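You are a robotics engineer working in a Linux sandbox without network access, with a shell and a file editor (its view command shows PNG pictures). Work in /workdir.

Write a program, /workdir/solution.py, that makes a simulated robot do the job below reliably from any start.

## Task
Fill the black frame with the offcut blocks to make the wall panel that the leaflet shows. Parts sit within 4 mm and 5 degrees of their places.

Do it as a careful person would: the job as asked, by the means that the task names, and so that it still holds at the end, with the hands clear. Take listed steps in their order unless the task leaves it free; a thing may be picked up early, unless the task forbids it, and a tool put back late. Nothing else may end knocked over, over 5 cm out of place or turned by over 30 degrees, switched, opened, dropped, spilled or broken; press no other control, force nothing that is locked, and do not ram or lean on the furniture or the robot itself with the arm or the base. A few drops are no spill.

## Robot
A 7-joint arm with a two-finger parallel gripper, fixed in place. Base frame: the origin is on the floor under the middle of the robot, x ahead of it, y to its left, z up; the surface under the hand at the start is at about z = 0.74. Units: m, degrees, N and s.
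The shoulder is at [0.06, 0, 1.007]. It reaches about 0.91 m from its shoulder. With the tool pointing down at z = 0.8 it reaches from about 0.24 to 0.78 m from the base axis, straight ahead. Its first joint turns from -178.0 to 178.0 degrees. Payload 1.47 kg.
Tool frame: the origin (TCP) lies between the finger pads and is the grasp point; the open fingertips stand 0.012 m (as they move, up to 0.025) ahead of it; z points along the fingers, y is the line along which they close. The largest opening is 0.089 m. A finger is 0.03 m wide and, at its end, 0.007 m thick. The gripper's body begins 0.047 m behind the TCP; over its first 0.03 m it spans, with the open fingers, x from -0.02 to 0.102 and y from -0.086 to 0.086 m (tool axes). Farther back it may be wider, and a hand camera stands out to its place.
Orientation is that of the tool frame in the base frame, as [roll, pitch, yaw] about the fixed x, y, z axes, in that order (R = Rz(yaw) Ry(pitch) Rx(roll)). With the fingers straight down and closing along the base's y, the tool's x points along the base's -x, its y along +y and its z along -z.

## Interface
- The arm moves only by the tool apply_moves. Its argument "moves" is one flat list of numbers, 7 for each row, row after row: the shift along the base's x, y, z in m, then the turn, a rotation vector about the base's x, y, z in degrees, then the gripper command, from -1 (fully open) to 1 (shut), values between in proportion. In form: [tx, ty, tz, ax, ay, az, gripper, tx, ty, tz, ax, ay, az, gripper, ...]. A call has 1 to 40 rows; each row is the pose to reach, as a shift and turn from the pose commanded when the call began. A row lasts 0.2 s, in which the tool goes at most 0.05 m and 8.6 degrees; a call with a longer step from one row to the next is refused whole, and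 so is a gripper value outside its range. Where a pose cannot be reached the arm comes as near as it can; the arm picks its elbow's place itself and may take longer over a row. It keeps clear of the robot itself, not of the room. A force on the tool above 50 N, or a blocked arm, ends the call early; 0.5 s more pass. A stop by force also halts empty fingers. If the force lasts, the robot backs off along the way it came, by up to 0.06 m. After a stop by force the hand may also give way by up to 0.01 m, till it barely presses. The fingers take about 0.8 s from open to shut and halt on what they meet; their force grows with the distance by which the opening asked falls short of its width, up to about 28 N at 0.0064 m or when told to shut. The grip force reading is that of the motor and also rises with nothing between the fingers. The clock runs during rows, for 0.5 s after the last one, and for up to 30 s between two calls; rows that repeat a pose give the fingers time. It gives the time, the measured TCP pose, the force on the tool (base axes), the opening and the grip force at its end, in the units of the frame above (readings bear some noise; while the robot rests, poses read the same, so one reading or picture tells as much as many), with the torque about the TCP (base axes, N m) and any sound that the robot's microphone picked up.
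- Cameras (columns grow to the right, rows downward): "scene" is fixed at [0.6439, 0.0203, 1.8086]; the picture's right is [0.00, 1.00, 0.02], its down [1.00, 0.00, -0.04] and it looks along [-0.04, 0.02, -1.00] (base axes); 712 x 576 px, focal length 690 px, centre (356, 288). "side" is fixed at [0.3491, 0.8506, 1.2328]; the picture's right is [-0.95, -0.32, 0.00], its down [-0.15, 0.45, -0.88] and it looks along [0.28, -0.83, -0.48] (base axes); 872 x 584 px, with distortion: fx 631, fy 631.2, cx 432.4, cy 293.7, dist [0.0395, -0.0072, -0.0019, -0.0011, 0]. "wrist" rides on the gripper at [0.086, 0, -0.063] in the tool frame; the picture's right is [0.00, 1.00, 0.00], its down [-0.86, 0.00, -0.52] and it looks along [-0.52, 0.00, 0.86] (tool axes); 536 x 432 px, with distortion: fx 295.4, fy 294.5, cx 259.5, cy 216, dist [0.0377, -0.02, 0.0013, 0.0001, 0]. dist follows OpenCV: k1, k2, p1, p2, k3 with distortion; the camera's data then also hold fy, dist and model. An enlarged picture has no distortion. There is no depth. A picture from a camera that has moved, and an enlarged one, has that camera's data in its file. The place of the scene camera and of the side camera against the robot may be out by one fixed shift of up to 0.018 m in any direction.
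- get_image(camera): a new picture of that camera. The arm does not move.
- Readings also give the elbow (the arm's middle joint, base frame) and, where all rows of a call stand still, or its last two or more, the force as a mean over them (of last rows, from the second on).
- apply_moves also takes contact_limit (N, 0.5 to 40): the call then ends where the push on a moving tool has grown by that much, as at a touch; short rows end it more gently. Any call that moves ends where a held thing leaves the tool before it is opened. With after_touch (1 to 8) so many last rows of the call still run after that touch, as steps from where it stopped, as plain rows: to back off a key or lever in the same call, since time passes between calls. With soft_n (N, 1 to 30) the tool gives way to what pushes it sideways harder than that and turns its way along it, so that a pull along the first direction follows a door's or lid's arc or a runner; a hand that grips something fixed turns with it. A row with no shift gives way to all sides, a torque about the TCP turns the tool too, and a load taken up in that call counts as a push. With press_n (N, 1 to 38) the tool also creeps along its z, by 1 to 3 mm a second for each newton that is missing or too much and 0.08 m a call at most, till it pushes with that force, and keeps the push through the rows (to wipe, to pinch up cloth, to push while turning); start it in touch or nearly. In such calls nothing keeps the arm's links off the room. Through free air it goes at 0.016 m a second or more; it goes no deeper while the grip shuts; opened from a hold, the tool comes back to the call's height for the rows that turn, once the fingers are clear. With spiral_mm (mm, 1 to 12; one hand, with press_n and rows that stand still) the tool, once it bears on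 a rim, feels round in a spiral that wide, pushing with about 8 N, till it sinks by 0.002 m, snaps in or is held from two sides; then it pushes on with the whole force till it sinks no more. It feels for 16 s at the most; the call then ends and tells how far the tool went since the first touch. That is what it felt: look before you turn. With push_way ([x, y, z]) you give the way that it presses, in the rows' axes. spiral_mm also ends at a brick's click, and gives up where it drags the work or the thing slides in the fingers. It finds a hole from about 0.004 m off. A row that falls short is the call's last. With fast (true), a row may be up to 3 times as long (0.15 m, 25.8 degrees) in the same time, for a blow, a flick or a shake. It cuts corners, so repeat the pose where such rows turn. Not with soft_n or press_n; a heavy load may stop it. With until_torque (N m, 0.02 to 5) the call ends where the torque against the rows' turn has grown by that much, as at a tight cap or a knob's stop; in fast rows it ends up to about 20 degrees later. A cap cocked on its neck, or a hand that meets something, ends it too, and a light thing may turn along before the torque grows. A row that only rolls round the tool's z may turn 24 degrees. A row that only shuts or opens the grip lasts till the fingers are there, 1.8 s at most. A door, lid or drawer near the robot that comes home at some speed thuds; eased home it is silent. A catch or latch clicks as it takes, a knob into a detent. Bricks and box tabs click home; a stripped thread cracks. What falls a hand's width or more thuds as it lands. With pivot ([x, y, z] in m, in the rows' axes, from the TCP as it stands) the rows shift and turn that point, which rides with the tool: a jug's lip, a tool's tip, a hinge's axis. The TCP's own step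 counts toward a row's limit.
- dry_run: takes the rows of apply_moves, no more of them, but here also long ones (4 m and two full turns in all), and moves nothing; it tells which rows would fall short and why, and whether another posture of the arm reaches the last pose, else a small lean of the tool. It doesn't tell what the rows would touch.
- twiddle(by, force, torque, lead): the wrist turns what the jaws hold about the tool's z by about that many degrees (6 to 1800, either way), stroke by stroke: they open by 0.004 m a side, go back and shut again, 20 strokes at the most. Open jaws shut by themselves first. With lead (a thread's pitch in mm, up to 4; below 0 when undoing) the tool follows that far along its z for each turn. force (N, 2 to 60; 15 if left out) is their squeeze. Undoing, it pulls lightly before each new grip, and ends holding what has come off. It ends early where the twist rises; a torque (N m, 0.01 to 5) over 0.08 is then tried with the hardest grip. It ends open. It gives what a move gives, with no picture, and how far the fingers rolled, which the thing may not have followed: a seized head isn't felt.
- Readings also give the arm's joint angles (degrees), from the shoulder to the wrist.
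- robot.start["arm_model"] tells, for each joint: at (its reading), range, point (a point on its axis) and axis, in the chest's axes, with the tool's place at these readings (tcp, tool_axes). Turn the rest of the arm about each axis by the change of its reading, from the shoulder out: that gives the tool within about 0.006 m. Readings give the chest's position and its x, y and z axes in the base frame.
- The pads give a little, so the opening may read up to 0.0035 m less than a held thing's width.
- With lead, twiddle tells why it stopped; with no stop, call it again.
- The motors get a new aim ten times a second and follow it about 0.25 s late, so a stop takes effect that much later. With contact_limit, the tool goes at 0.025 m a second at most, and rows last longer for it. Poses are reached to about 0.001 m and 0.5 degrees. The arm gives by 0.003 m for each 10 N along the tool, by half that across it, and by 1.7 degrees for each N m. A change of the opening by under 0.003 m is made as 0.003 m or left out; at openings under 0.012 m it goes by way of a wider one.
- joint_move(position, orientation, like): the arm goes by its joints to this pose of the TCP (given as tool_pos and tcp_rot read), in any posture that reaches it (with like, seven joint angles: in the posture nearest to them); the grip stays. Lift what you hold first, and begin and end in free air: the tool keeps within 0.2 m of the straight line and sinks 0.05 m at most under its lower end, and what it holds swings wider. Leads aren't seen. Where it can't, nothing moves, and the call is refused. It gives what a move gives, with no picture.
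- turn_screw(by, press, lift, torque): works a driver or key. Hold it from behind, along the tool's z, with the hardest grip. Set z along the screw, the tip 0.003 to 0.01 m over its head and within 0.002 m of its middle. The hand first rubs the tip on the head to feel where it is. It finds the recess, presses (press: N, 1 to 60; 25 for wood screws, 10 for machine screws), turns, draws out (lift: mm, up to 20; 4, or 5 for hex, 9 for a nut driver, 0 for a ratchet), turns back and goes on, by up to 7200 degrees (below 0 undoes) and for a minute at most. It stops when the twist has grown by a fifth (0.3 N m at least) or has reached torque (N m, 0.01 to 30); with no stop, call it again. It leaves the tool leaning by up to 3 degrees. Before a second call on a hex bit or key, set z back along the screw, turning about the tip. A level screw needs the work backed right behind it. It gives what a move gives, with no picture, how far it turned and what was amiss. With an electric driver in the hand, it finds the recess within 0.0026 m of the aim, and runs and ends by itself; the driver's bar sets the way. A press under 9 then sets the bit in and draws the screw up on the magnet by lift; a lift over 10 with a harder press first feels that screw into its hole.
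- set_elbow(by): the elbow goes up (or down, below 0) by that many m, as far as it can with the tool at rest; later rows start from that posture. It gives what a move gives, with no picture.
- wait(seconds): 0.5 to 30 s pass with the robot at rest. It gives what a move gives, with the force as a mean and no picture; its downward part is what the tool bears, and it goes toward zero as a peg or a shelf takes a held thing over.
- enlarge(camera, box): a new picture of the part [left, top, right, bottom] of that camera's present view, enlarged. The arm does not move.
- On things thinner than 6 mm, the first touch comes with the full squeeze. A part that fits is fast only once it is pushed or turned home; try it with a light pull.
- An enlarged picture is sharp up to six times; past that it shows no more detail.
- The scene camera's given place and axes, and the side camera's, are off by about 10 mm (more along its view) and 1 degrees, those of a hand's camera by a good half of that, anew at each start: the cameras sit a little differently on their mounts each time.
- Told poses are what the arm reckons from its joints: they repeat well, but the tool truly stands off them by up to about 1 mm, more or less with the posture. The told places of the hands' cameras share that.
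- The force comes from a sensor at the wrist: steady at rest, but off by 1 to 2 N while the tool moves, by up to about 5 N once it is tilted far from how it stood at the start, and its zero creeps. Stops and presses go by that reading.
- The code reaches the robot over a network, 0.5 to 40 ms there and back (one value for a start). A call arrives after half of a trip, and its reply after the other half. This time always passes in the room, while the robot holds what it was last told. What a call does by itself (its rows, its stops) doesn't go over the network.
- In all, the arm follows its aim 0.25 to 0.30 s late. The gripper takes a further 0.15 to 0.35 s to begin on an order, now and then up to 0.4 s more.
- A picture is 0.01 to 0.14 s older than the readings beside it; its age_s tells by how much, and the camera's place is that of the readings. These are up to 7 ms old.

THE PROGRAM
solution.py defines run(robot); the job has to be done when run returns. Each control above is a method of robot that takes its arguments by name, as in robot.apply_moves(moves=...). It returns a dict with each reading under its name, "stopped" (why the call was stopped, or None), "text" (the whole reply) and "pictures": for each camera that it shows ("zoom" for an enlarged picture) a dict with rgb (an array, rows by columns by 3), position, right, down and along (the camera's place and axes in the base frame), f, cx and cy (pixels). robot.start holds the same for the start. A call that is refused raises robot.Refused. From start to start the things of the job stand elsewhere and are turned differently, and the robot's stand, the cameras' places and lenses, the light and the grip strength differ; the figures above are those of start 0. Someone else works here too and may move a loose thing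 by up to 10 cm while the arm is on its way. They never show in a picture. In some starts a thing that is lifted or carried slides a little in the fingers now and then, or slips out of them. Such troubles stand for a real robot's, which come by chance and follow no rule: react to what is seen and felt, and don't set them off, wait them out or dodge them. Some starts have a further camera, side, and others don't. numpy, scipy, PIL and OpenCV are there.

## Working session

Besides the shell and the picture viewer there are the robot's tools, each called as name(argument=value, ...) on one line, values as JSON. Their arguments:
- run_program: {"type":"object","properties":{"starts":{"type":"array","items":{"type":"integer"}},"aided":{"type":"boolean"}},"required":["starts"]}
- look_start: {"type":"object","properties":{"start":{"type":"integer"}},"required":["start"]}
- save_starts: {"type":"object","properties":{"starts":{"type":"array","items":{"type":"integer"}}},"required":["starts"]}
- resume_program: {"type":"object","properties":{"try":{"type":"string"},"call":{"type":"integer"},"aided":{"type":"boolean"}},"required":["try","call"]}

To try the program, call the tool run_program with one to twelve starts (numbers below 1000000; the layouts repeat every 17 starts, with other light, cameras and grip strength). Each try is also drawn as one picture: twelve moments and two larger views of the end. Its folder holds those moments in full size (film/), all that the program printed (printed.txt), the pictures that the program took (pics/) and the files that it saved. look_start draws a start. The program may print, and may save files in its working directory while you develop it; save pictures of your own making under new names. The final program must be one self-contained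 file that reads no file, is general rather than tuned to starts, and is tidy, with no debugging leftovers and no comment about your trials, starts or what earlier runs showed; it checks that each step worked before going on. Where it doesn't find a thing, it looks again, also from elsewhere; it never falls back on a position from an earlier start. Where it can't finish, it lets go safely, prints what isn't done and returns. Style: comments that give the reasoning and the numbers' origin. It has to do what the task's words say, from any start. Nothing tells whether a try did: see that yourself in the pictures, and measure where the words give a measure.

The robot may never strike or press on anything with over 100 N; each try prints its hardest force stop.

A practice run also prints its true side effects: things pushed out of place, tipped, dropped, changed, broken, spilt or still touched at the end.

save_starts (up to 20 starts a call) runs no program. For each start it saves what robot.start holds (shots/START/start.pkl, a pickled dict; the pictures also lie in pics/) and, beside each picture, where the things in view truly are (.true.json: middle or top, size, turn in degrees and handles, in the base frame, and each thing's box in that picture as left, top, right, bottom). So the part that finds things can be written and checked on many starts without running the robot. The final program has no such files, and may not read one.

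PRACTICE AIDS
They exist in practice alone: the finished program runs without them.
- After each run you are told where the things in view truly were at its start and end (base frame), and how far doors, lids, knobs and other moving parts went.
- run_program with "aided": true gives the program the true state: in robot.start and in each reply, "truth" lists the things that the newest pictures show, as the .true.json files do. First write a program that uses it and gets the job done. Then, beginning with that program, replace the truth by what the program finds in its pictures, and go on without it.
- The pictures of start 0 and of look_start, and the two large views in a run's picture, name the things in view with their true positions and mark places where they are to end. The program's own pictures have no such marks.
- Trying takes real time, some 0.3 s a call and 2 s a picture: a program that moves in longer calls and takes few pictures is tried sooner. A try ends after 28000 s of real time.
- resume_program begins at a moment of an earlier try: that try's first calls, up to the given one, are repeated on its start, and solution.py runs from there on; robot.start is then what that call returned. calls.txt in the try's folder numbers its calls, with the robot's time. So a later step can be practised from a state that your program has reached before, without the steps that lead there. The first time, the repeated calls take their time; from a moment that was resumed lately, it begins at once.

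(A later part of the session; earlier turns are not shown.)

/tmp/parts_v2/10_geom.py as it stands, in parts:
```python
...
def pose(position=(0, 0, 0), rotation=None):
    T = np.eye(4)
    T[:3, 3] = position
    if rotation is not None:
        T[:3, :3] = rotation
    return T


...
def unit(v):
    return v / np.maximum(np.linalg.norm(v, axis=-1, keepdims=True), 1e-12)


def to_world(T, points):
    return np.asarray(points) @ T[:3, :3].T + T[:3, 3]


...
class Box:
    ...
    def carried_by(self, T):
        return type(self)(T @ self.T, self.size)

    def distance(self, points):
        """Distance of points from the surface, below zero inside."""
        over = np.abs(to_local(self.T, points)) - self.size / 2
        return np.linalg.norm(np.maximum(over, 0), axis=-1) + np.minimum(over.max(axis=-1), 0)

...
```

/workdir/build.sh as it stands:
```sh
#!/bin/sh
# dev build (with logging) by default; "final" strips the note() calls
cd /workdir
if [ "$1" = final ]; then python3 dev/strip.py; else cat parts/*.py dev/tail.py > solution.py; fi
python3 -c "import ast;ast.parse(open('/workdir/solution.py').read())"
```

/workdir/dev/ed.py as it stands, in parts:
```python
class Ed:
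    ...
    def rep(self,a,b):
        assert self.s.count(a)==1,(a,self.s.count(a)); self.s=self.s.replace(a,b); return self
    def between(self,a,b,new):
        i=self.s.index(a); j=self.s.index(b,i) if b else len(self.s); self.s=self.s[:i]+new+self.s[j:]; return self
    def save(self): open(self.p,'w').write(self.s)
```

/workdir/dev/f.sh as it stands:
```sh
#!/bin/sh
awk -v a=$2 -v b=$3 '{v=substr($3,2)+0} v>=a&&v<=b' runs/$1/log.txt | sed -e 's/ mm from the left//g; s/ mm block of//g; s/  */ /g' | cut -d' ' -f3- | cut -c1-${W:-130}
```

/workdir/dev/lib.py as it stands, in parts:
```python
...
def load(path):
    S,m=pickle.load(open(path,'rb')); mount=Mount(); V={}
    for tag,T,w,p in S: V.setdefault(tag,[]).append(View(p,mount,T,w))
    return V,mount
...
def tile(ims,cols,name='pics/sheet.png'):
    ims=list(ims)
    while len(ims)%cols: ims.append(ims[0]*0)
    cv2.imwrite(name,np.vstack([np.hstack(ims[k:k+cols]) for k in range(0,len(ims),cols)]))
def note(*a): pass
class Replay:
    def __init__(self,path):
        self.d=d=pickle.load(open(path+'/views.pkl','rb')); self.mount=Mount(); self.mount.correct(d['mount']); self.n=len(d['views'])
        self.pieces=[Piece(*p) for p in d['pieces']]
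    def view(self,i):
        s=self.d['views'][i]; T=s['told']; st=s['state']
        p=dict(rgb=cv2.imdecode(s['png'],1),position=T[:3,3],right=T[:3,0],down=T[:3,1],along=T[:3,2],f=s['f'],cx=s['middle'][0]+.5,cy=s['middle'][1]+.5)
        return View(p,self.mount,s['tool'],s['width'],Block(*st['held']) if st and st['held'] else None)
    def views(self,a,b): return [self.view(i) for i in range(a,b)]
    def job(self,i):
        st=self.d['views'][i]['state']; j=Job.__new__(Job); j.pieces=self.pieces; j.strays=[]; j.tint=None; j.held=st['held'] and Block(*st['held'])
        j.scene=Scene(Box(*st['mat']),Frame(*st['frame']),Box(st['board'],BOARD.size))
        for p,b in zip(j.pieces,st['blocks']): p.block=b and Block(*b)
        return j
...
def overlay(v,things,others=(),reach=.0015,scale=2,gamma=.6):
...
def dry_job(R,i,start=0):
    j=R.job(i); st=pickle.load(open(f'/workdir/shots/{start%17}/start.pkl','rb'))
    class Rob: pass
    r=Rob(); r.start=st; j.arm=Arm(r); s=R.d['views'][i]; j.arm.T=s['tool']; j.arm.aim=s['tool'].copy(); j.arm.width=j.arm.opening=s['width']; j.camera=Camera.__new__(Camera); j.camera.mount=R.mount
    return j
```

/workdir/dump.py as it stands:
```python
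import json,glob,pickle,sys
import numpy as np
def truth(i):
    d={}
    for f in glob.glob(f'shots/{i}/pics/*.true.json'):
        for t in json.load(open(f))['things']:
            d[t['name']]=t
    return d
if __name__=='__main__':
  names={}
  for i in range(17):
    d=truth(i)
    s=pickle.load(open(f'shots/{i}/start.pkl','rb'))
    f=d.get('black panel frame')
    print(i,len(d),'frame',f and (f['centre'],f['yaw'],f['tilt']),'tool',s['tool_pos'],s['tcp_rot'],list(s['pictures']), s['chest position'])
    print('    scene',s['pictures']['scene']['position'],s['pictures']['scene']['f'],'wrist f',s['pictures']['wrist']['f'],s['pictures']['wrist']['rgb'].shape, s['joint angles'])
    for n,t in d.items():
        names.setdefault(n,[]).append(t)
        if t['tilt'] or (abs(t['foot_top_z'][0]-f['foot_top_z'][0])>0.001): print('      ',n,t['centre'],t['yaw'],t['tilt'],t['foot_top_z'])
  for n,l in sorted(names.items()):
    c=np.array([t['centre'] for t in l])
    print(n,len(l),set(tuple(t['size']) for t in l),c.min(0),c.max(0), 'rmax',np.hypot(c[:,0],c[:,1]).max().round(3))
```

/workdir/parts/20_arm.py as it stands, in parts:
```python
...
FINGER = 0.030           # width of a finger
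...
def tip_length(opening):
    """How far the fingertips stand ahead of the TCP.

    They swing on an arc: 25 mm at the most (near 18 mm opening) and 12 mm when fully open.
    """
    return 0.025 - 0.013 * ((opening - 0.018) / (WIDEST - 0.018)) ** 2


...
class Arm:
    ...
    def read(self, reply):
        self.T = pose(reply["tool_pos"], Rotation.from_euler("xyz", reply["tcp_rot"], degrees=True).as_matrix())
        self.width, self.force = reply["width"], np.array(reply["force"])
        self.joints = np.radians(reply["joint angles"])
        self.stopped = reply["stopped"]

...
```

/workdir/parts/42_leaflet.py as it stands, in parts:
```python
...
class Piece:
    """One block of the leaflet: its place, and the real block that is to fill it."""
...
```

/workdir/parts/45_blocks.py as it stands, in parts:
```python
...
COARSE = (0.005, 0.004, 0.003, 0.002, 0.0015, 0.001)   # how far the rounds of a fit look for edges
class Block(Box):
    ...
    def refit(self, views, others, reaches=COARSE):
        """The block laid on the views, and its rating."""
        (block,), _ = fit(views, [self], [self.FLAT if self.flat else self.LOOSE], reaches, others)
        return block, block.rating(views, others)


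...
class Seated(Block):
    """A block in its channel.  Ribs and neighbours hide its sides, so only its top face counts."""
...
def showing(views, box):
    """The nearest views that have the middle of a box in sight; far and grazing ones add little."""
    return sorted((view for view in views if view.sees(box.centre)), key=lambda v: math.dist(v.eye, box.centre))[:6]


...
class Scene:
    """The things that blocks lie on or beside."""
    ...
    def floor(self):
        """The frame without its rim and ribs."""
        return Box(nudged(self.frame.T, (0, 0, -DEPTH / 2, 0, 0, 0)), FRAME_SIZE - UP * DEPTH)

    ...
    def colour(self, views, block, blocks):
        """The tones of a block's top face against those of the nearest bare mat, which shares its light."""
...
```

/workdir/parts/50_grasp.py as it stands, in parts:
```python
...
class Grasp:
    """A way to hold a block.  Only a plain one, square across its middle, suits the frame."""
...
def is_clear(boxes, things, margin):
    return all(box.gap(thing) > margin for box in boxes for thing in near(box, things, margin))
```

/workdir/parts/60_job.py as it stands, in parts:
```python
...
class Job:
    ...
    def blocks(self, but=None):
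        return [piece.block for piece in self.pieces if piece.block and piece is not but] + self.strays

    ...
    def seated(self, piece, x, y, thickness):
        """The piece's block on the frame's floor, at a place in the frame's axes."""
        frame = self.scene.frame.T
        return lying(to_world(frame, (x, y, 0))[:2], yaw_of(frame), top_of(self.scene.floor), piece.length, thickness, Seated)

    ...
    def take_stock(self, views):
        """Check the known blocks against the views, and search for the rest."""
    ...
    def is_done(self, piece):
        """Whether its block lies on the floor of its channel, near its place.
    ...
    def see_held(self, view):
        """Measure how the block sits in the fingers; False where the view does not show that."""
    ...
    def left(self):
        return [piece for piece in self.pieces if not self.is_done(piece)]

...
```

View /workdir/pics/sheet.png

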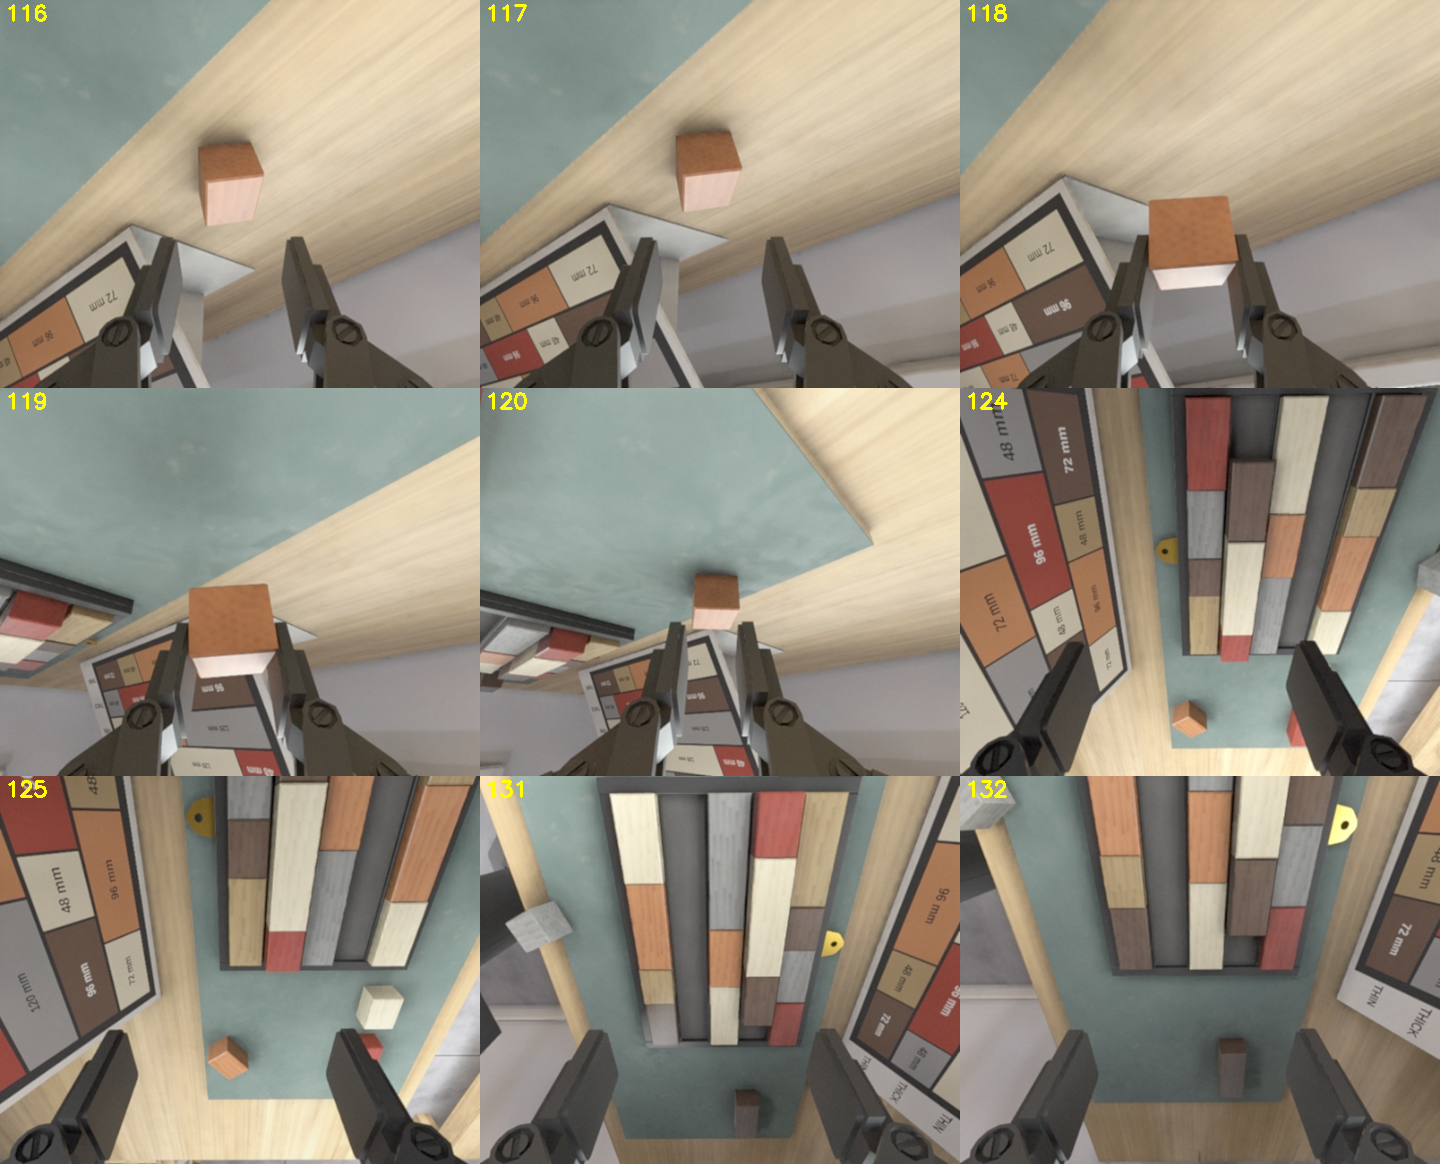

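```bash
cd /workdir && cat dev/r19.py; cat > dev/r27.py <<'EOF'
exec(open('dev/lib.py').read())
rows=[]
for run in sys.argv[1:]:
    R=Replay('runs/'+run); ks=[int(l.split()[2][1:]) for l in open('runs/'+run+'/log.txt') if ' stock ' in l]
    printed=0.85*np.array([p.colour for p in R.pieces]); tint=None
    for n,k in enumerate(ks):
        j=R.job(min(k+1,R.n-1)); V=R.views(k-17,k-3) if n==0 else R.views(k-13,k+1)
        bl=j.blocks()
        if n==0:
            own=np.array([j.scene.colour(V,p.block,bl) if p.block else np.full(3,np.nan) for p in j.pieces]); tint=np.nanmean(own-printed,axis=0)
        for i,p in enumerate(j.pieces):
            done=j.is_done(p)
            g=Seated(p.block.T,p.block.size) if done else j.seated(p,p.x,p.y,p.size[2])
            b,r=g.refit(V,j.blocks(but=p),COARSE[2:])
            c=j.scene.colour(V,b,bl)
            rows.append((run,k,i,done,r,c-tint-printed[i],c-own[i],c-tint))
pickle.dump(rows,open('/tmp/r27_%s.pkl'%sys.argv[1],'wb'))
EOF
(python3 dev/r27.py 012_start17 012_start20 012_start21 012_start23 014_start23 015_start26 015_start28 &  python3 dev/r27.py 016_start18 016_start19 016_start30 017_start44 017_start22 017_start24 011_start8; wait) 2>&1 | tail
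cat > dev/r28.py <<'EOF'
import pickle,glob,numpy as np
np.set_printoptions(precision=2,suppress=True,linewidth=170)
rows=sum((pickle.load(open(f,'rb')) for f in glob.glob('/tmp/r27_*.pkl')),[])
names='oak walnut grey red red maple walnut cherry grey cherry maple walnut maple red grey maple cherry oak walnut'.split()
for nm in sorted(set(names)):
    for done in (True,False):
        s=[r for r in rows if names[r[2]]==nm and r[3]==done]
        a=np.array([np.linalg.norm(r[5]) for r in s]); b=np.array([np.linalg.norm(r[6]) for r in s]); rt=np.array([r[4] for r in s])
        print(nm,done,len(s),'print',np.nanpercentile(a,[0,5,50,95,100]),'own',np.nanpercentile(b,[0,5,50,95,100]),'rating',np.percentile(rt,[0,5,50,95,100]))
print([(r[0],r[1],r[2],round(r[4],2),round(np.linalg.norm(r[5]),2)) for r in rows if not r[3] and r[4]>.4])
EOF
python3 dev/r28.py
```

```text
exec(open('dev/r9.py').read().split("if __name__")[0])
def check(blocks,start):
    out=[]
    for n,t in truth(start%17).items():
        if 'block' not in n: continue
        b=min(blocks,key=lambda b:math.dist(b.centre,t['centre'])); d=math.dist(b.centre,t['centre'])*1e3
        dy=np.degrees(wrap(yaw_of(b.T)-np.radians(t['yaw']),np.pi)); dt=np.degrees(tilt_of(b.T))-t['tilt']
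        if t['tilt'] or d>3 or abs(dy)>3 or abs(dt)>3: out.append('%s d%.1f y%.0f t%.0f/%d'%(n[:-6],d,dy,dt,t['tilt']))
    return out
def note(t,*a):
    if t=="spot": print("    ",*a[:2],"%.2f"%a[2])
if __name__=="__main__":
  for a_ in sys.argv[1:]:
    run,*ks=a_.split(':'); R=Replay('runs/'+run); S=sweeps(run)
    for k in (map(int,ks) if ks else [0]):
        a,b,nx=S[k]; j=R.job(min(nx,R.n-1)); V=R.views(a,b); t=time.time()
        for p in j.pieces: p.block=None
        j.take_stock(V)
        print(run,k,'%.0fs'%(time.time()-t),len(j.blocks()),[str(p) for p in j.pieces if not p.block],'low',np.sort([b.rating(V,[o for o in j.blocks() if o is not b]) for b in j.blocks()])[:3],check(j.blocks(),int(run.split('start')[1])),flush=True)
cherry True 97 print [0.03 0.05 0.08 0.12 0.58] own [0.02 0.03 0.05 0.13 0.65] rating [0.46 0.55 0.72 0.85 0.92]
cherry False 146 print [0.03 0.05 0.59 0.62 0.64] own [0.09 0.1  0.59 0.69 0.73] rating [0.12 0.14 0.25 0.48 0.62]
grey True 132 print [0.   0.01 0.05 0.12 0.16] own [0.01 0.01 0.04 0.1  0.13] rating [0.6  0.63 0.8  0.93 0.96]
grey False 111 print [0.13 0.18 0.26 0.32 0.34] own [0.12 0.15 0.26 0.33 0.35] rating [0.11 0.17 0.25 0.38 0.41]
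maple True 147 print [0.02 0.03 0.06 0.2  0.23] own [0.   0.02 0.1  0.17 0.28] rating [0.68 0.71 0.87 0.94 0.95]
maple False 177 print [0.29 0.35 0.43 0.55 0.67] own [0.32 0.37 0.49 0.67 0.84] rating [0.1  0.14 0.23 0.33 0.43]
oak True 99 print [0.01 0.03 0.07 0.12 0.14] own [0.02 0.02 0.05 0.11 0.12] rating [0.66 0.7  0.79 0.87 0.9 ]
oak False 63 print [0.05 0.38 0.41 0.48 0.48] own [0.06 0.39 0.42 0.47 0.49] rating [0.12 0.12 0.21 0.3  0.34]
red True 96 print [0.01 0.02 0.06 0.13 0.21] own [0.01 0.03 0.07 0.14 0.19] rating [0.53 0.62 0.8  0.87 0.9 ]
red False 147 print [0.45 0.64 0.78 0.82 0.83] own [0.53 0.6  0.78 0.85 0.95] rating [0.12 0.14 0.23 0.3  0.46]
walnut True 136 print [0.01 0.01 0.05 0.1  0.14] own [0.02 0.03 0.06 0.1  0.14] rating [0.49 0.58 0.76 0.91 0.94]
walnut False 188 print [0.02 0.13 0.25 0.3  0.31] own [0.02 0.1  0.22 0.3  0.33] rating [0.09 0.15 0.23 0.31 0.36]
[('016_start30', 70, 5, np.float64(0.41), np.float64(0.46)), ('017_start44', 59, 10, np.float64(0.42), np.float64(0.35)), ('017_start22', 23, 8, np.float64(0.41), np.float64(0.25)), ('012_start17', 126, 7, np.float64(0.49), np.float64(0.63)), ('012_start17', 141, 7, np.float64(0.54), np.float64(0.62)), ('012_start17', 158, 7, np.float64(0.42), np.float64(0.58)), ('012_start17', 189, 7, np.float64(0.49), np.float64(0.61)), ('012_start17', 204, 7, np.float64(0.42), np.float64(0.61)), ('012_start20', 178, 5, np.float64(0.43), np.float64(0.49)), ('012_start21', 23, 8, np.float64(0.4), np.float64(0.26)), ('012_start21', 70, 5, np.float64(0.4), np.float64(0.44)), ('012_start23', 68, 9, np.float64(0.6), np.float64(0.05)), ('012_start23', 82, 9, np.float64(0.45), np.float64(0.03)), ('012_start23', 97, 9, np.float64(0.46), np.float64(0.04)), ('012_start23', 112, 9, np.float64(0.43), np.float64(0.06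)), ('012_start23', 127, 9, np.float64(0.47), np.float64(0.03)), ('012_start23', 142, 9, np.float64(0.62), np.float64(0.06)), ('012_start23', 157, 9, np.float64(0.42), np.float64(0.07)), ('012_start23', 172, 9, np.float64(0.44), np.float64(0.03)), ('012_start23', 187, 9, np.float64(0.49), np.float64(0.05)), ('012_start23', 202, 9, np.float64(0.4), np.float64(0.07)), ('012_start23', 217, 9, np.float64(0.44), np.float64(0.03)), ('012_start23', 232, 9, np.float64(0.5), np.float64(0.05)), ('012_start23', 246, 9, np.float64(0.42), np.float64(0.06)), ('012_start23', 261, 9, np.float64(0.47), np.float64(0.03)), ('012_start23', 276, 9, np.float64(0.57), np.float64(0.06)), ('014_start23', 64, 3, np.float64(0.46), np.float64(0.77)), ('015_start26', 84, 5, np.float64(0.41), np.float64(0.47))]
```

```bash
cd /workdir && cat > dev/r27.py <<'EOF'
exec(open('dev/lib.py').read())
rows=[]
def steep(V,b,n): return sorted(showing(V,b),key=lambda v:-unit(v.eye-b.centre)[2])[:n]
for run in sys.argv[1:]:
    R=Replay('runs/'+run); ks=[int(l.split()[2][1:]) for l in open('runs/'+run+'/log.txt') if ' stock ' in l]
    printed=0.85*np.array([p.colour for p in R.pieces]); tint=None
    for n,k in enumerate(ks):
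        j=R.job(min(k+1,R.n-1)); V=R.views(k-17,k-3) if n==0 else R.views(k-13,k+1)
        bl=j.blocks()
        if n==0:
            own=np.array([j.scene.colour(V,p.block,bl) if p.block else np.full(3,np.nan) for p in j.pieces]); tint=np.nanmean(own-printed,axis=0)
            bare=np.nanmedian([j.scene.colour(V,j.seated(p,p.x,p.y,0.002),bl) for p in j.pieces],axis=0); print(run,bare,bare-tint)
        for i,p in enumerate(j.pieces):
            done=j.is_done(p)
            b=Seated(p.block.T,p.block.size) if done else j.seated(p,p.x,p.y,p.size[2])
            cs=[j.scene.colour(W,b,bl) for W in (V,steep(V,b,2),steep(V,b,3))]
            rows.append((run,k,i,done,[np.linalg.norm(c-tint-printed[i])/np.linalg.norm(c-bare) for c in cs]))
pickle.dump(rows,open('/tmp/r27_%s.pkl'%sys.argv[1],'wb'))
EOF
(python3 dev/r27.py 012_start17 012_start20 012_start21 012_start23 014_start23 015_start26 015_start28 &  python3 dev/r27.py 016_start18 016_start19 016_start30 017_start44 017_start22 017_start24 011_start8; wait) 2>&1 | tail -20
cat > dev/r28.py <<'EOF'
import pickle,glob,numpy as np
np.set_printoptions(precision=2,suppress=True,linewidth=170)
rows=sum((pickle.load(open(f,'rb')) for f in glob.glob('/tmp/r27_*.pkl')),[])
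names='oak walnut grey red red maple walnut cherry grey cherry maple walnut maple red grey maple cherry oak walnut'.split()
rows=[r for r in rows if not (r[0]=='012_start23' and r[2]==9) and not (r[0]=='017_start44' and r[2]==7 and r[1]>130)]+[(r[0],r[1],r[2],False,r[4]) for r in rows if (r[0]=='017_start44' and r[2]==7 and r[1]>130)]
for nm in sorted(set(names)):
    for done in (True,False):
        a=np.array([r[4] for r in rows if names[r[2]]==nm and r[3]==done])
        print(nm,done,len(a),*[np.nanpercentile(a[:,m],[50,95,100] if done else [50,5,0]) for m in range(3)],np.isnan(a).sum(0))
print([(r[0],r[1],r[2],r[3],np.array(r[4])) for r in rows if (r[4][2]>.7 if r[3] else r[4][2]<1.3)])
EOF
python3 dev/r28.py
```

```text
016_start18 [0.624 0.154 0.064] [1.668 0.083 0.09 ]
016_start19 [0.505 0.158 0.059] [1.554 0.032 0.063]
016_start30 [0.569 0.163 0.061] [1.635 0.03  0.021]
017_start44 [0.527 0.16  0.061] [1.534 0.043 0.045]
017_start22 [0.535 0.161 0.063] [1.634 0.041 0.003]
017_start24 [0.561 0.16  0.06 ] [1.595 0.013 0.005]
011_start8 [0.552 0.163 0.063] [1.636 0.069 0.082]
012_start17 [0.54  0.159 0.059] [1.672 0.064 0.078]
012_start20 [0.54  0.156 0.059] [1.604 0.017 0.008]
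012_start21 [0.557 0.162 0.062] [1.577 0.042 0.039]
012_start23 [0.57  0.157 0.059] [1.618 0.076 0.1  ]
014_start23 [0.571 0.157 0.06 ] [1.618 0.075 0.101]
015_start26 [0.539 0.162 0.059] [1.602 0.056 0.094]
015_start28 [0.558 0.163 0.057] [1.626 0.067 0.071]
cherry True 95 [0.12 0.18 0.2 ] [0.11 0.16 0.3 ] [0.12 0.15 0.2 ] [0 0 0]
cherry False 132 [15.39  1.3   0.98] [17.68  3.18  1.87] [16.69  2.56  1.75] [0 0 0]
grey True 132 [0.23 0.75 1.16] [0.24 0.77 1.45] [0.23 0.8  1.33] [0 0 0]
grey False 111 [7.55 2.   0.85] [6.35 2.78 2.34] [6.62 3.3  2.62] [0 0 0]
maple True 147 [0.13 0.38 0.42] [0.12 0.42 0.44] [0.12 0.39 0.43] [0 0 0]
maple False 177 [9.06 1.87 1.25] [11.62  4.93  3.12] [12.19  5.25  2.56] [0 0 0]
oak True 99 [0.18 0.28 0.31] [0.17 0.28 0.33] [0.19 0.28 0.32] [0 0 0]
oak False 63 [18.28  8.53  0.13] [24.83  9.09  0.09] [21.79  8.56  0.12] [0 0 0]
red True 96 [0.08 0.15 0.22] [0.12 0.23 0.32] [0.1  0.21 0.26] [0 0 0]
red False 147 [15.75  3.33  1.26] [18.44  7.92  4.87] [16.43  7.93  4.47] [0 0 0]
walnut True 136 [0.21 0.4  0.92] [0.3  0.7  1.02] [0.26 0.63 0.94] [0 0 0]
walnut False 188 [8.72 1.16 0.47] [8.13 3.16 1.71] [9.92 3.08 1.99] [0 0 0]
[('016_start18', 49, 0, np.False_, array([0.13, 0.09, 0.12])), ('016_start18', 143, 8, np.True_, array([1.16, 1.45, 1.33])), ('016_start19', 116, 8, np.True_, array([0.79, 0.79, 0.91])), ('016_start30', 131, 8, np.True_, array([0.74, 0.87, 0.8 ])), ('017_start44', 134, 8, np.True_, array([0.58, 0.81, 0.72])), ('017_start44', 163, 8, np.True_, array([1.05, 1.24, 1.  ])), ('017_start22', 111, 8, np.True_, array([0.68, 0.69, 1.02])), ('017_start24', 129, 8, np.True_, array([0.76, 0.76, 0.8 ])), ('012_start17', 236, 8, np.True_, array([0.83, 0.75, 0.79])), ('012_start20', 125, 1, np.True_, array([0.51, 0.87, 0.86])), ('012_start20',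 196, 1, np.True_, array([0.62, 0.92, 0.91])), ('012_start20', 232, 1, np.True_, array([0.92, 1.02, 0.94])), ('012_start20', 232, 8, np.True_, array([0.79, 0.79, 0.96])), ('012_start21', 111, 8, np.True_, array([0.69, 0.69, 0.74])), ('014_start23', 188, 8, np.True_, array([1.09, 0.58, 1.12])), ('015_start26', 125, 8, np.True_, array([0.72, 0.72, 0.75]))]
```

```bash
cd /workdir && python3 - <<'EOF'
import sys; sys.path.insert(0,'dev')
from ed import Ed
e=Ed('60_job')
e.rep('''        self.tint = None                    # colours of the blocks less those of the leaflet
        self.calibrated = False
''','''        self.tint = np.zeros(3)             # colours of the blocks less those of the leaflet
        self.calibrated = self.all_matched = False
''')
e.between('    def confirm(self, piece, views):','    def take_stock(self, views):','''    def looks_bare(self, piece, block, views):
        """A place's distance from the colour of its block, over that from the colour of the frame's floor."""
        steepest = sorted(showing(views, block), key=lambda view: -unit(view.eye - block.centre)[2])[:3]
        colour = self.scene.colour(steepest, block, self.blocks())
        return np.linalg.norm(colour - self.tint - piece.colour) / np.linalg.norm(colour - BARE)

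    def confirm(self, piece, views):
        """The piece's block where it was last seen, or else in its place in the frame; or None."""
        guesses = [(self.seated(piece, piece.x, piece.y, piece.size[2]), 0.52)]
        if piece.block:
            guesses.insert(0, (piece.block, 0.4 if self.is_done(piece) else 0.45))
        for guess, least in guesses:
            others = self.blocks(but=piece)
            block, rating = guess.refit(views, others, COARSE[2:])
            note("known", str(piece), least, rating, self.looks_bare(piece, block, views), block, guess) if (rating < 0.55) == (guess is piece.block) else None
            # An empty gap has edges all round as well, so the fainter they are, the more the colour must agree.
            if (rating > least and is_clear([block], others, -0.003)
                    and not (isinstance(block, Seated) and self.looks_bare(piece, block, views) > 2.5 * rating)):
                return block
        return None

''')
e.rep('''        printed = 0.85 * np.array([piece.colour for piece in self.pieces])   # the print is a little bolder
        tint = np.nanmean(colours, axis=0) - printed.mean(axis=0) if self.tint is None else self.tint
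        apart = np.nan_to_num(np.linalg.norm(colours - tint - printed[:, None], axis=2), nan=1.0)
        if self.tint is not None:   # the light''','''        printed = np.array([piece.colour for piece in self.pieces])
        if not self.all_matched:
            self.tint = np.nanmean(colours, axis=0) - printed.mean(axis=0)
        apart = np.nan_to_num(np.linalg.norm(colours - self.tint - printed[:, None], axis=2), nan=1.0)
        if self.all_matched:   # the light''')
e.rep('''        if len(pairs) == len(self.pieces) and self.tint is None:
            self.tint = np.mean([colours[j] - printed[i] for i, j in pairs.items()], axis=0)
''','''        if len(pairs) == len(self.pieces) and not self.all_matched:
            self.tint, self.all_matched = np.mean([colours[j] - printed[i] for i, j in pairs.items()], axis=0), True
''')
e.save()
Ed('42_leaflet').rep('''            colour = np.median(strip[20 * first + 5:20 * last - 4], axis=0)
''','''            colour = 0.85 * np.median(strip[20 * first + 5:20 * last - 4], axis=0)   # the print is bolder than the wood
''').save()
Ed('40_frame').rep('''TO_WHITE = np.array([1.0, 0.0, 0.0])
''','''TO_WHITE = np.array([1.0, 0.0, 0.0])
BARE = np.array([0.55, 0.16, 0.06])      # the frame's floor against the mat, as Scene.colour measures it
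''').save()
EOF
cat dev/ed.py; sed -n '/def looks_bare/,/def survey/p' parts/60_job.py | head -70
python3 - <<'EOF'
import re
s=open('/workdir/dev/lib.py').read()
s=s.replace("self.pieces=[Piece(*p) for p in d['pieces']]","self.pieces=[Piece(*p[:4],p[4]*(0.85 if int(path.split('/')[-1][:3])<18 else 1)) for p in d['pieces']]")
s=s.replace("j.tint=None;","j.tint=np.zeros(3); j.all_matched=False;")
open('/workdir/dev/lib.py','w').write(s)
EOF
cat > dev/r29.py <<'EOF'
exec(open('dev/lib.py').read())
R=Replay('runs/016_start27'); ims=[]
for i in (27,28,29,30):
    v=R.view(i); j=dry_job(R,i,27)
    if j.held is None: ims.append(overlay(v,[],scale=1.5)); continue
    j.off_centre=[]; j.grasp=Grasp(j.held,0); print(j.held.size,j.held.centre); j.see_held(v); print(j.held.centre); b=v.held; v.held=[]
    ims.append(overlay(v,b,scale=1.5))
tile(ims,2)
EOF
python3 dev/r29.py; dev/f.sh 016_start27 26 32
```

```text
class Ed:
    def __init__(self,name):
        import glob; self.p=glob.glob('/workdir/parts/'+name+'*')[0]; self.s=open(self.p).read()
    def rep(self,a,b):
        assert self.s.count(a)==1,(a,self.s.count(a)); self.s=self.s.replace(a,b); return self
    def between(self,a,b,new):
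        i=self.s.index(a); j=self.s.index(b,i) if b else len(self.s); self.s=self.s[:i]+new+self.s[j:]; return self
    def save(self): open(self.p,'w').write(self.s)
    def looks_bare(self, piece, block, views):
        """A place's distance from the colour of its block, over that from the colour of the frame's floor."""
        steepest = sorted(showing(views, block), key=lambda view: -unit(view.eye - block.centre)[2])[:3]
        colour = self.scene.colour(steepest, block, self.blocks())
        return np.linalg.norm(colour - self.tint - piece.colour) / np.linalg.norm(colour - BARE)

    def confirm(self, piece, views):
        """The piece's block where it was last seen, or else in its place in the frame; or None."""
        guesses = [(self.seated(piece, piece.x, piece.y, piece.size[2]), 0.52)]
        if piece.block:
            guesses.insert(0, (piece.block, 0.4 if self.is_done(piece) else 0.45))
        for guess, least in guesses:
            others = self.blocks(but=piece)
            block, rating = guess.refit(views, others, COARSE[2:])
            note("known", str(piece), least, rating, self.looks_bare(piece, block, views), block, guess) if (rating < 0.55) == (guess is piece.block) else None
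            # An empty gap has edges all round as well, so the fainter they are, the more the colour must agree.
            if (rating > least and is_clear([block], others, -0.003)
                    and not (isinstance(block, Seated) and self.looks_bare(piece, block, views) > 2.5 * rating)):
                return block
        return None

    def take_stock(self, views):
        """Check the known blocks against the views, and search for the rest."""
        self.strays = []
        for piece in self.pieces:
            piece.block = self.confirm(piece, views)
        blocks = self.blocks()
        blocks += self.scene.search(views, blocks, [piece.size for piece in self.pieces if piece.block is None])
        if not blocks:
            raise Trouble("no block is to be seen")
        self.share_out(blocks, views)

    def share_out(self, blocks, views):
        """Give each piece the block of its size whose colour suits it best."""
        colours = np.array([self.scene.colour(views, block, blocks) for block in blocks])
        printed = np.array([piece.colour for piece in self.pieces])
        if not self.all_matched:
            self.tint = np.nanmean(colours, axis=0) - printed.mean(axis=0)
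        apart = np.nan_to_num(np.linalg.norm(colours - self.tint - printed[:, None], axis=2), nan=1.0)
        if self.all_matched:   # the light differs from place to place, so a known block keeps its piece
            apart /= 1 + np.array([[block is piece.block for block in blocks] for piece in self.pieces])
        misfit = np.array([[np.abs(block.size - piece.size).max() > 0.005 for block in blocks] for piece in self.pieces])
        cost = np.minimum(apart + misfit, 0.4)   # a block's own colour lies within about 0.2 of the print
        pairs = {i: j for i, j in zip(*optimize.linear_sum_assignment(cost ** 2)) if cost[i, j] < 0.4}
        note("colours", np.array([apart[i, j] for i, j in pairs.items()]))
        for i, piece in enumerate(self.pieces):
            piece.block = blocks[pairs[i]] if i in pairs else None
            if self.is_done(piece):
                piece.block = Seated(piece.block.T, piece.block.size)
        self.strays = [block for j, block in enumerate(blocks) if j not in pairs.values() and block.rating(views, []) > 0.6]
        if len(pairs) == len(self.pieces) and not self.all_matched:
            self.tint, self.all_matched = np.mean([colours[j] - printed[i] for i, j in pairs.items()], axis=0), True

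    def survey(self, variant):
[0.048 0.036 0.017] [0.    0.    0.024]
[-0.026 -0.     0.02 ]
[0.048 0.036 0.017] [0.    0.    0.024]
[-0.033  0.001  0.024]
[0.048 0.036 0.017] [0.    0.    0.024]
[-0.057  0.001  0.024]
124 v26 frame 0.86 [0.26 0.24 2.13] d [-0.03 -0.2 0.44] [-0. -0. 0.02] t16.0
124 v26 placed 0.92 [ 0.92 -0.13] -0.26
124 v26 lay the thin 48 row 1, 96 -1.00
128 v27 look 0.72 d [ 0.1 -0.78 0.29] [ 0. 0. -0.16] t17.4
133 v27 held 0.036 0.000 [ 0.01 0. 23.81]
138 v28 in hand 0.23 -0.069 d [ 0.3 0.07 -8.97] [ 0. -0.06 0. ] t17.4
138 v28 frame 0.81 [0.92 0.33 3.36] d [0.29 0.04 0.37] [-0. -0. -0.12] t16.0
138 v28 neighbour 0.70 d [-0.49 -0.11 0.02] [-0. -0. -0.02] t17.2
139 v29 in hand 0.24 -0.011 d [ 1.01 0.01 -8.57] [0. 0.03 0. ] t17.4
141 v30 in hand 0.23 -0.001 d [ 0.52 0. -8.64] [ 0. -0.03 0. ] t17.4
146 v30 aside 2.86 [643.86 274.75 760.69]
149 v30 lay the thin 48 row 1, 96 -1.00
150 v31 look 0.20 d [-2.12 -0.76 -0.01] [-0. 0. 1.5] t17.4
150 v31 TROUBLE the thin 48 row 1, 96 is no longer where it was
```

View /workdir/pics/sheet.png

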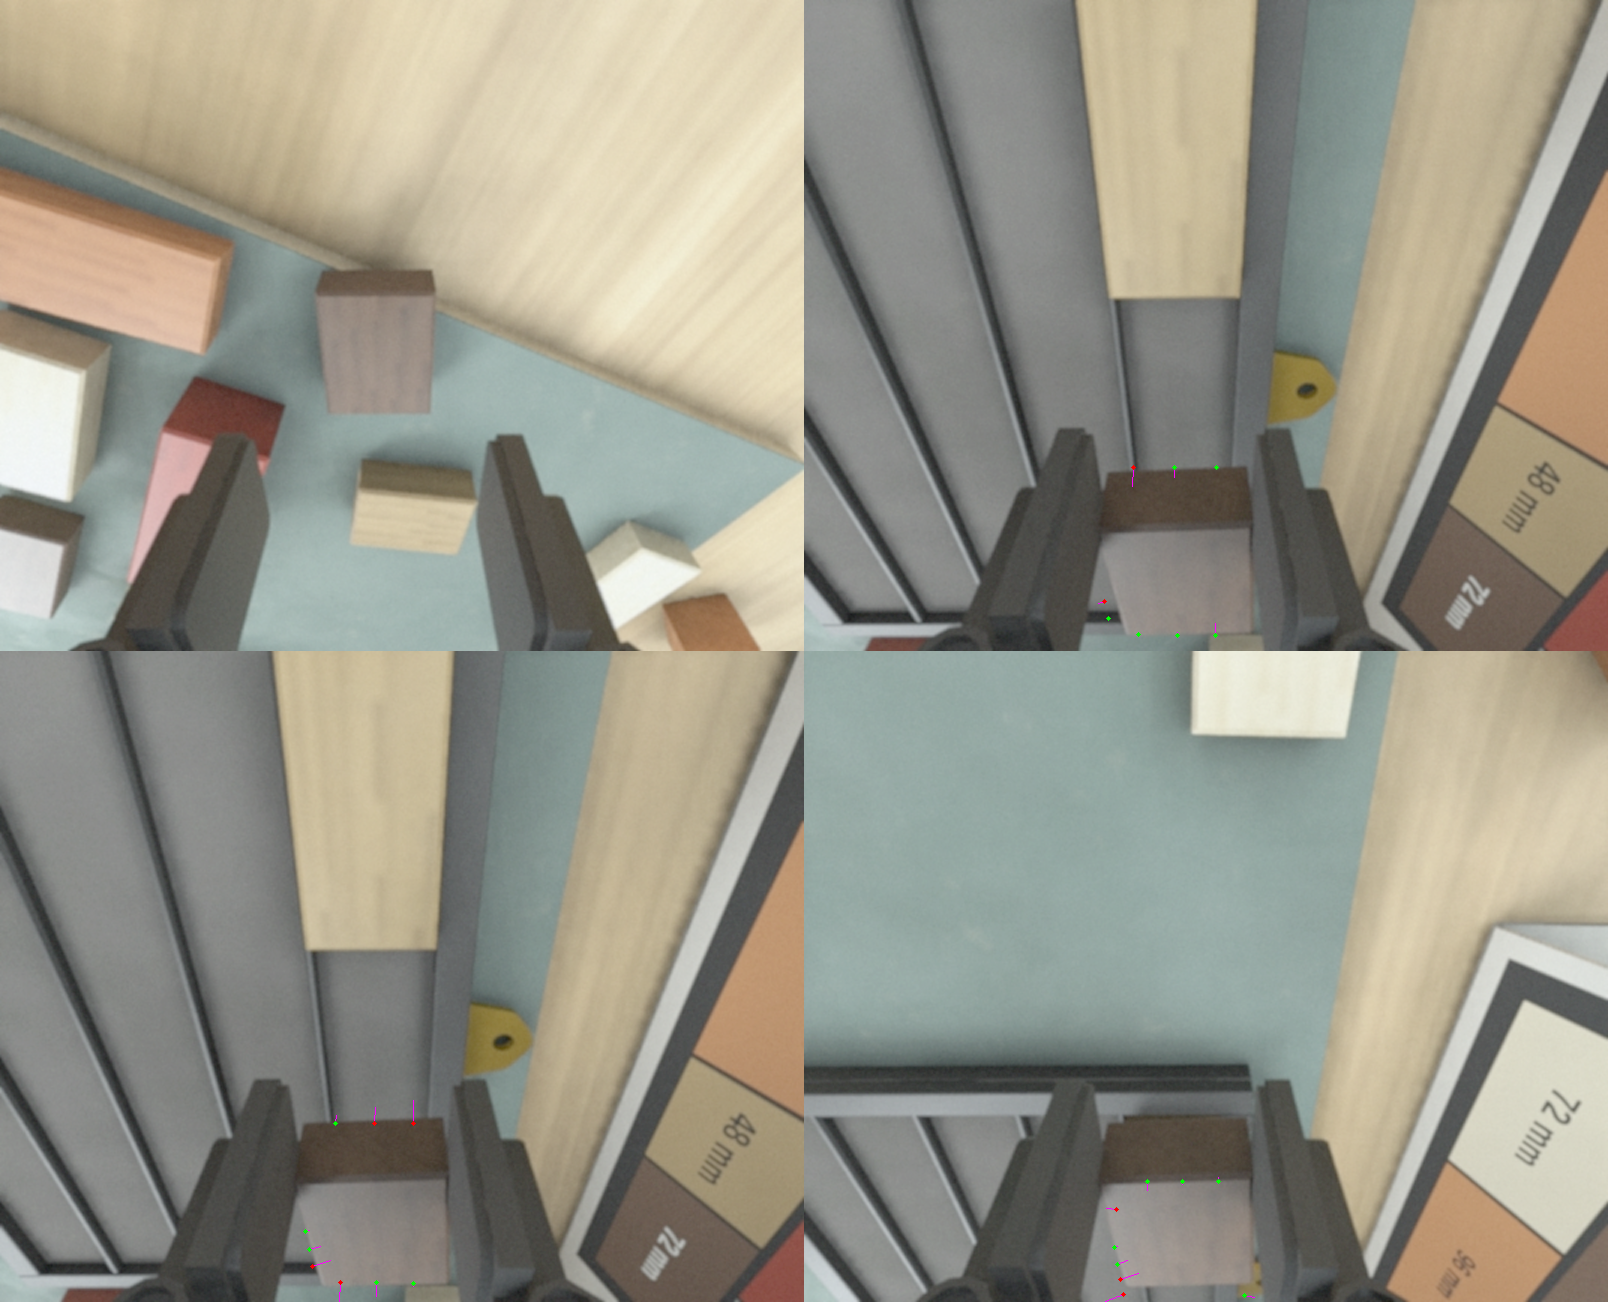

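```bash
cd /workdir && python3 - <<'EOF'
import sys; sys.path.insert(0,'dev')
from ed import Ed
e=Ed('60_job')
e.rep('''        for enough, guess in [(enough, block.carried_by(pose(way))) for enough, way in ways]:
            if rating < enough:
''','''        tips = to_world(view.tool, (0, 0, tip_length(self.arm.width)))
        for enough, guess in [(enough, block.carried_by(pose(way))) for enough, way in ways]:
            if rating < enough and guess.distance(tips) < FINGER / 2 - 0.003:
''')
e.save()
EOF
python3 dev/r29.py
cat > dev/r30.py <<'EOF'
exec(open('dev/lib.py').read())
def note(t,*a):
    if t in('known','colours'): print('  ',t,*[x for x in a if not isinstance(x,Box)])
R=Replay('runs/017_start44')
j=R.job(24); j.take_stock(R.views(6,20)); tint=j.tint; print(tint,j.all_matched)
for k in (134,163):
    j=R.job(k); j.tint=tint; j.all_matched=True; j.take_stock(R.views(k-13,k+1)); print(k,[str(p) for p in j.left()], j.pieces[7].block and j.pieces[7].block.centre)
EOF
python3 dev/r30.py
```

```text
[0.048 0.036 0.017] [0.    0.    0.024]
[-0.026 -0.     0.02 ]
[0.048 0.036 0.017] [0.    0.    0.024]
[-0.033  0.001  0.024]
[0.048 0.036 0.017] [0.    0.    0.024]
[0.    0.    0.024]
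   colours [0.061 0.044 0.09  0.059 0.154 0.104 0.085 0.13  0.116 0.068 0.111 0.066 0.125 0.064 0.058 0.164 0.062 0.042 0.072]
[-1.007  0.116  0.017] True
   colours [0.069 0.046 0.015 0.025 0.052 0.029 0.041 0.1   0.052 0.044 0.037 0.046 0.061 0.048 0.029 0.019 0.047 0.03  0.008]
134 ['the thick 48 mm block of row 2, 240 mm from the left', 'the thick 96 mm block of row 4, 0 mm from the left', 'the thick 48 mm block of row 4, 96 mm from the left', 'the thick 96 mm block of row 4, 144 mm from the left', 'the thick 48 mm block of row 4, 240 mm from the left'] [0.662 0.386 0.768]
   known the thin 48 mm block of row 1, 96 mm from the left 0.4 0.36897183450218957 0.39913884118809934
   known the thin 48 mm block of row 1, 96 mm from the left 0.52 0.6447536222260233 0.4124301948018863
   known the thick 48 mm block of row 2, 0 mm from the left 0.4 0.3653075838851943 0.17421383208366564
   known the thick 48 mm block of row 2, 0 mm from the left 0.52 0.6868936093071424 0.1577664176680802
   known the thick 72 mm block of row 2, 168 mm from the left 0.4 0.4268639234221389 0.21041356619491441
   known the thick 48 mm block of row 2, 240 mm from the left 0.4 0.3507457289857946 1.8321799322935257
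   known the thin 72 mm block of row 3, 120 mm from the left 0.4 0.47962407800734635 0.13055050763811107
   colours [0.061 0.04  0.013 0.028 0.069 0.012 0.03  0.113 0.072 0.043 0.029 0.041 0.017 0.027 0.012 0.024 0.051 0.028 0.012]
163 ['the thick 48 mm block of row 2, 240 mm from the left'] [0.663 0.387 0.768]
```

```bash
cd /workdir && ./build.sh; cp -r parts /tmp/parts_v5
```

```text
(no output)
```

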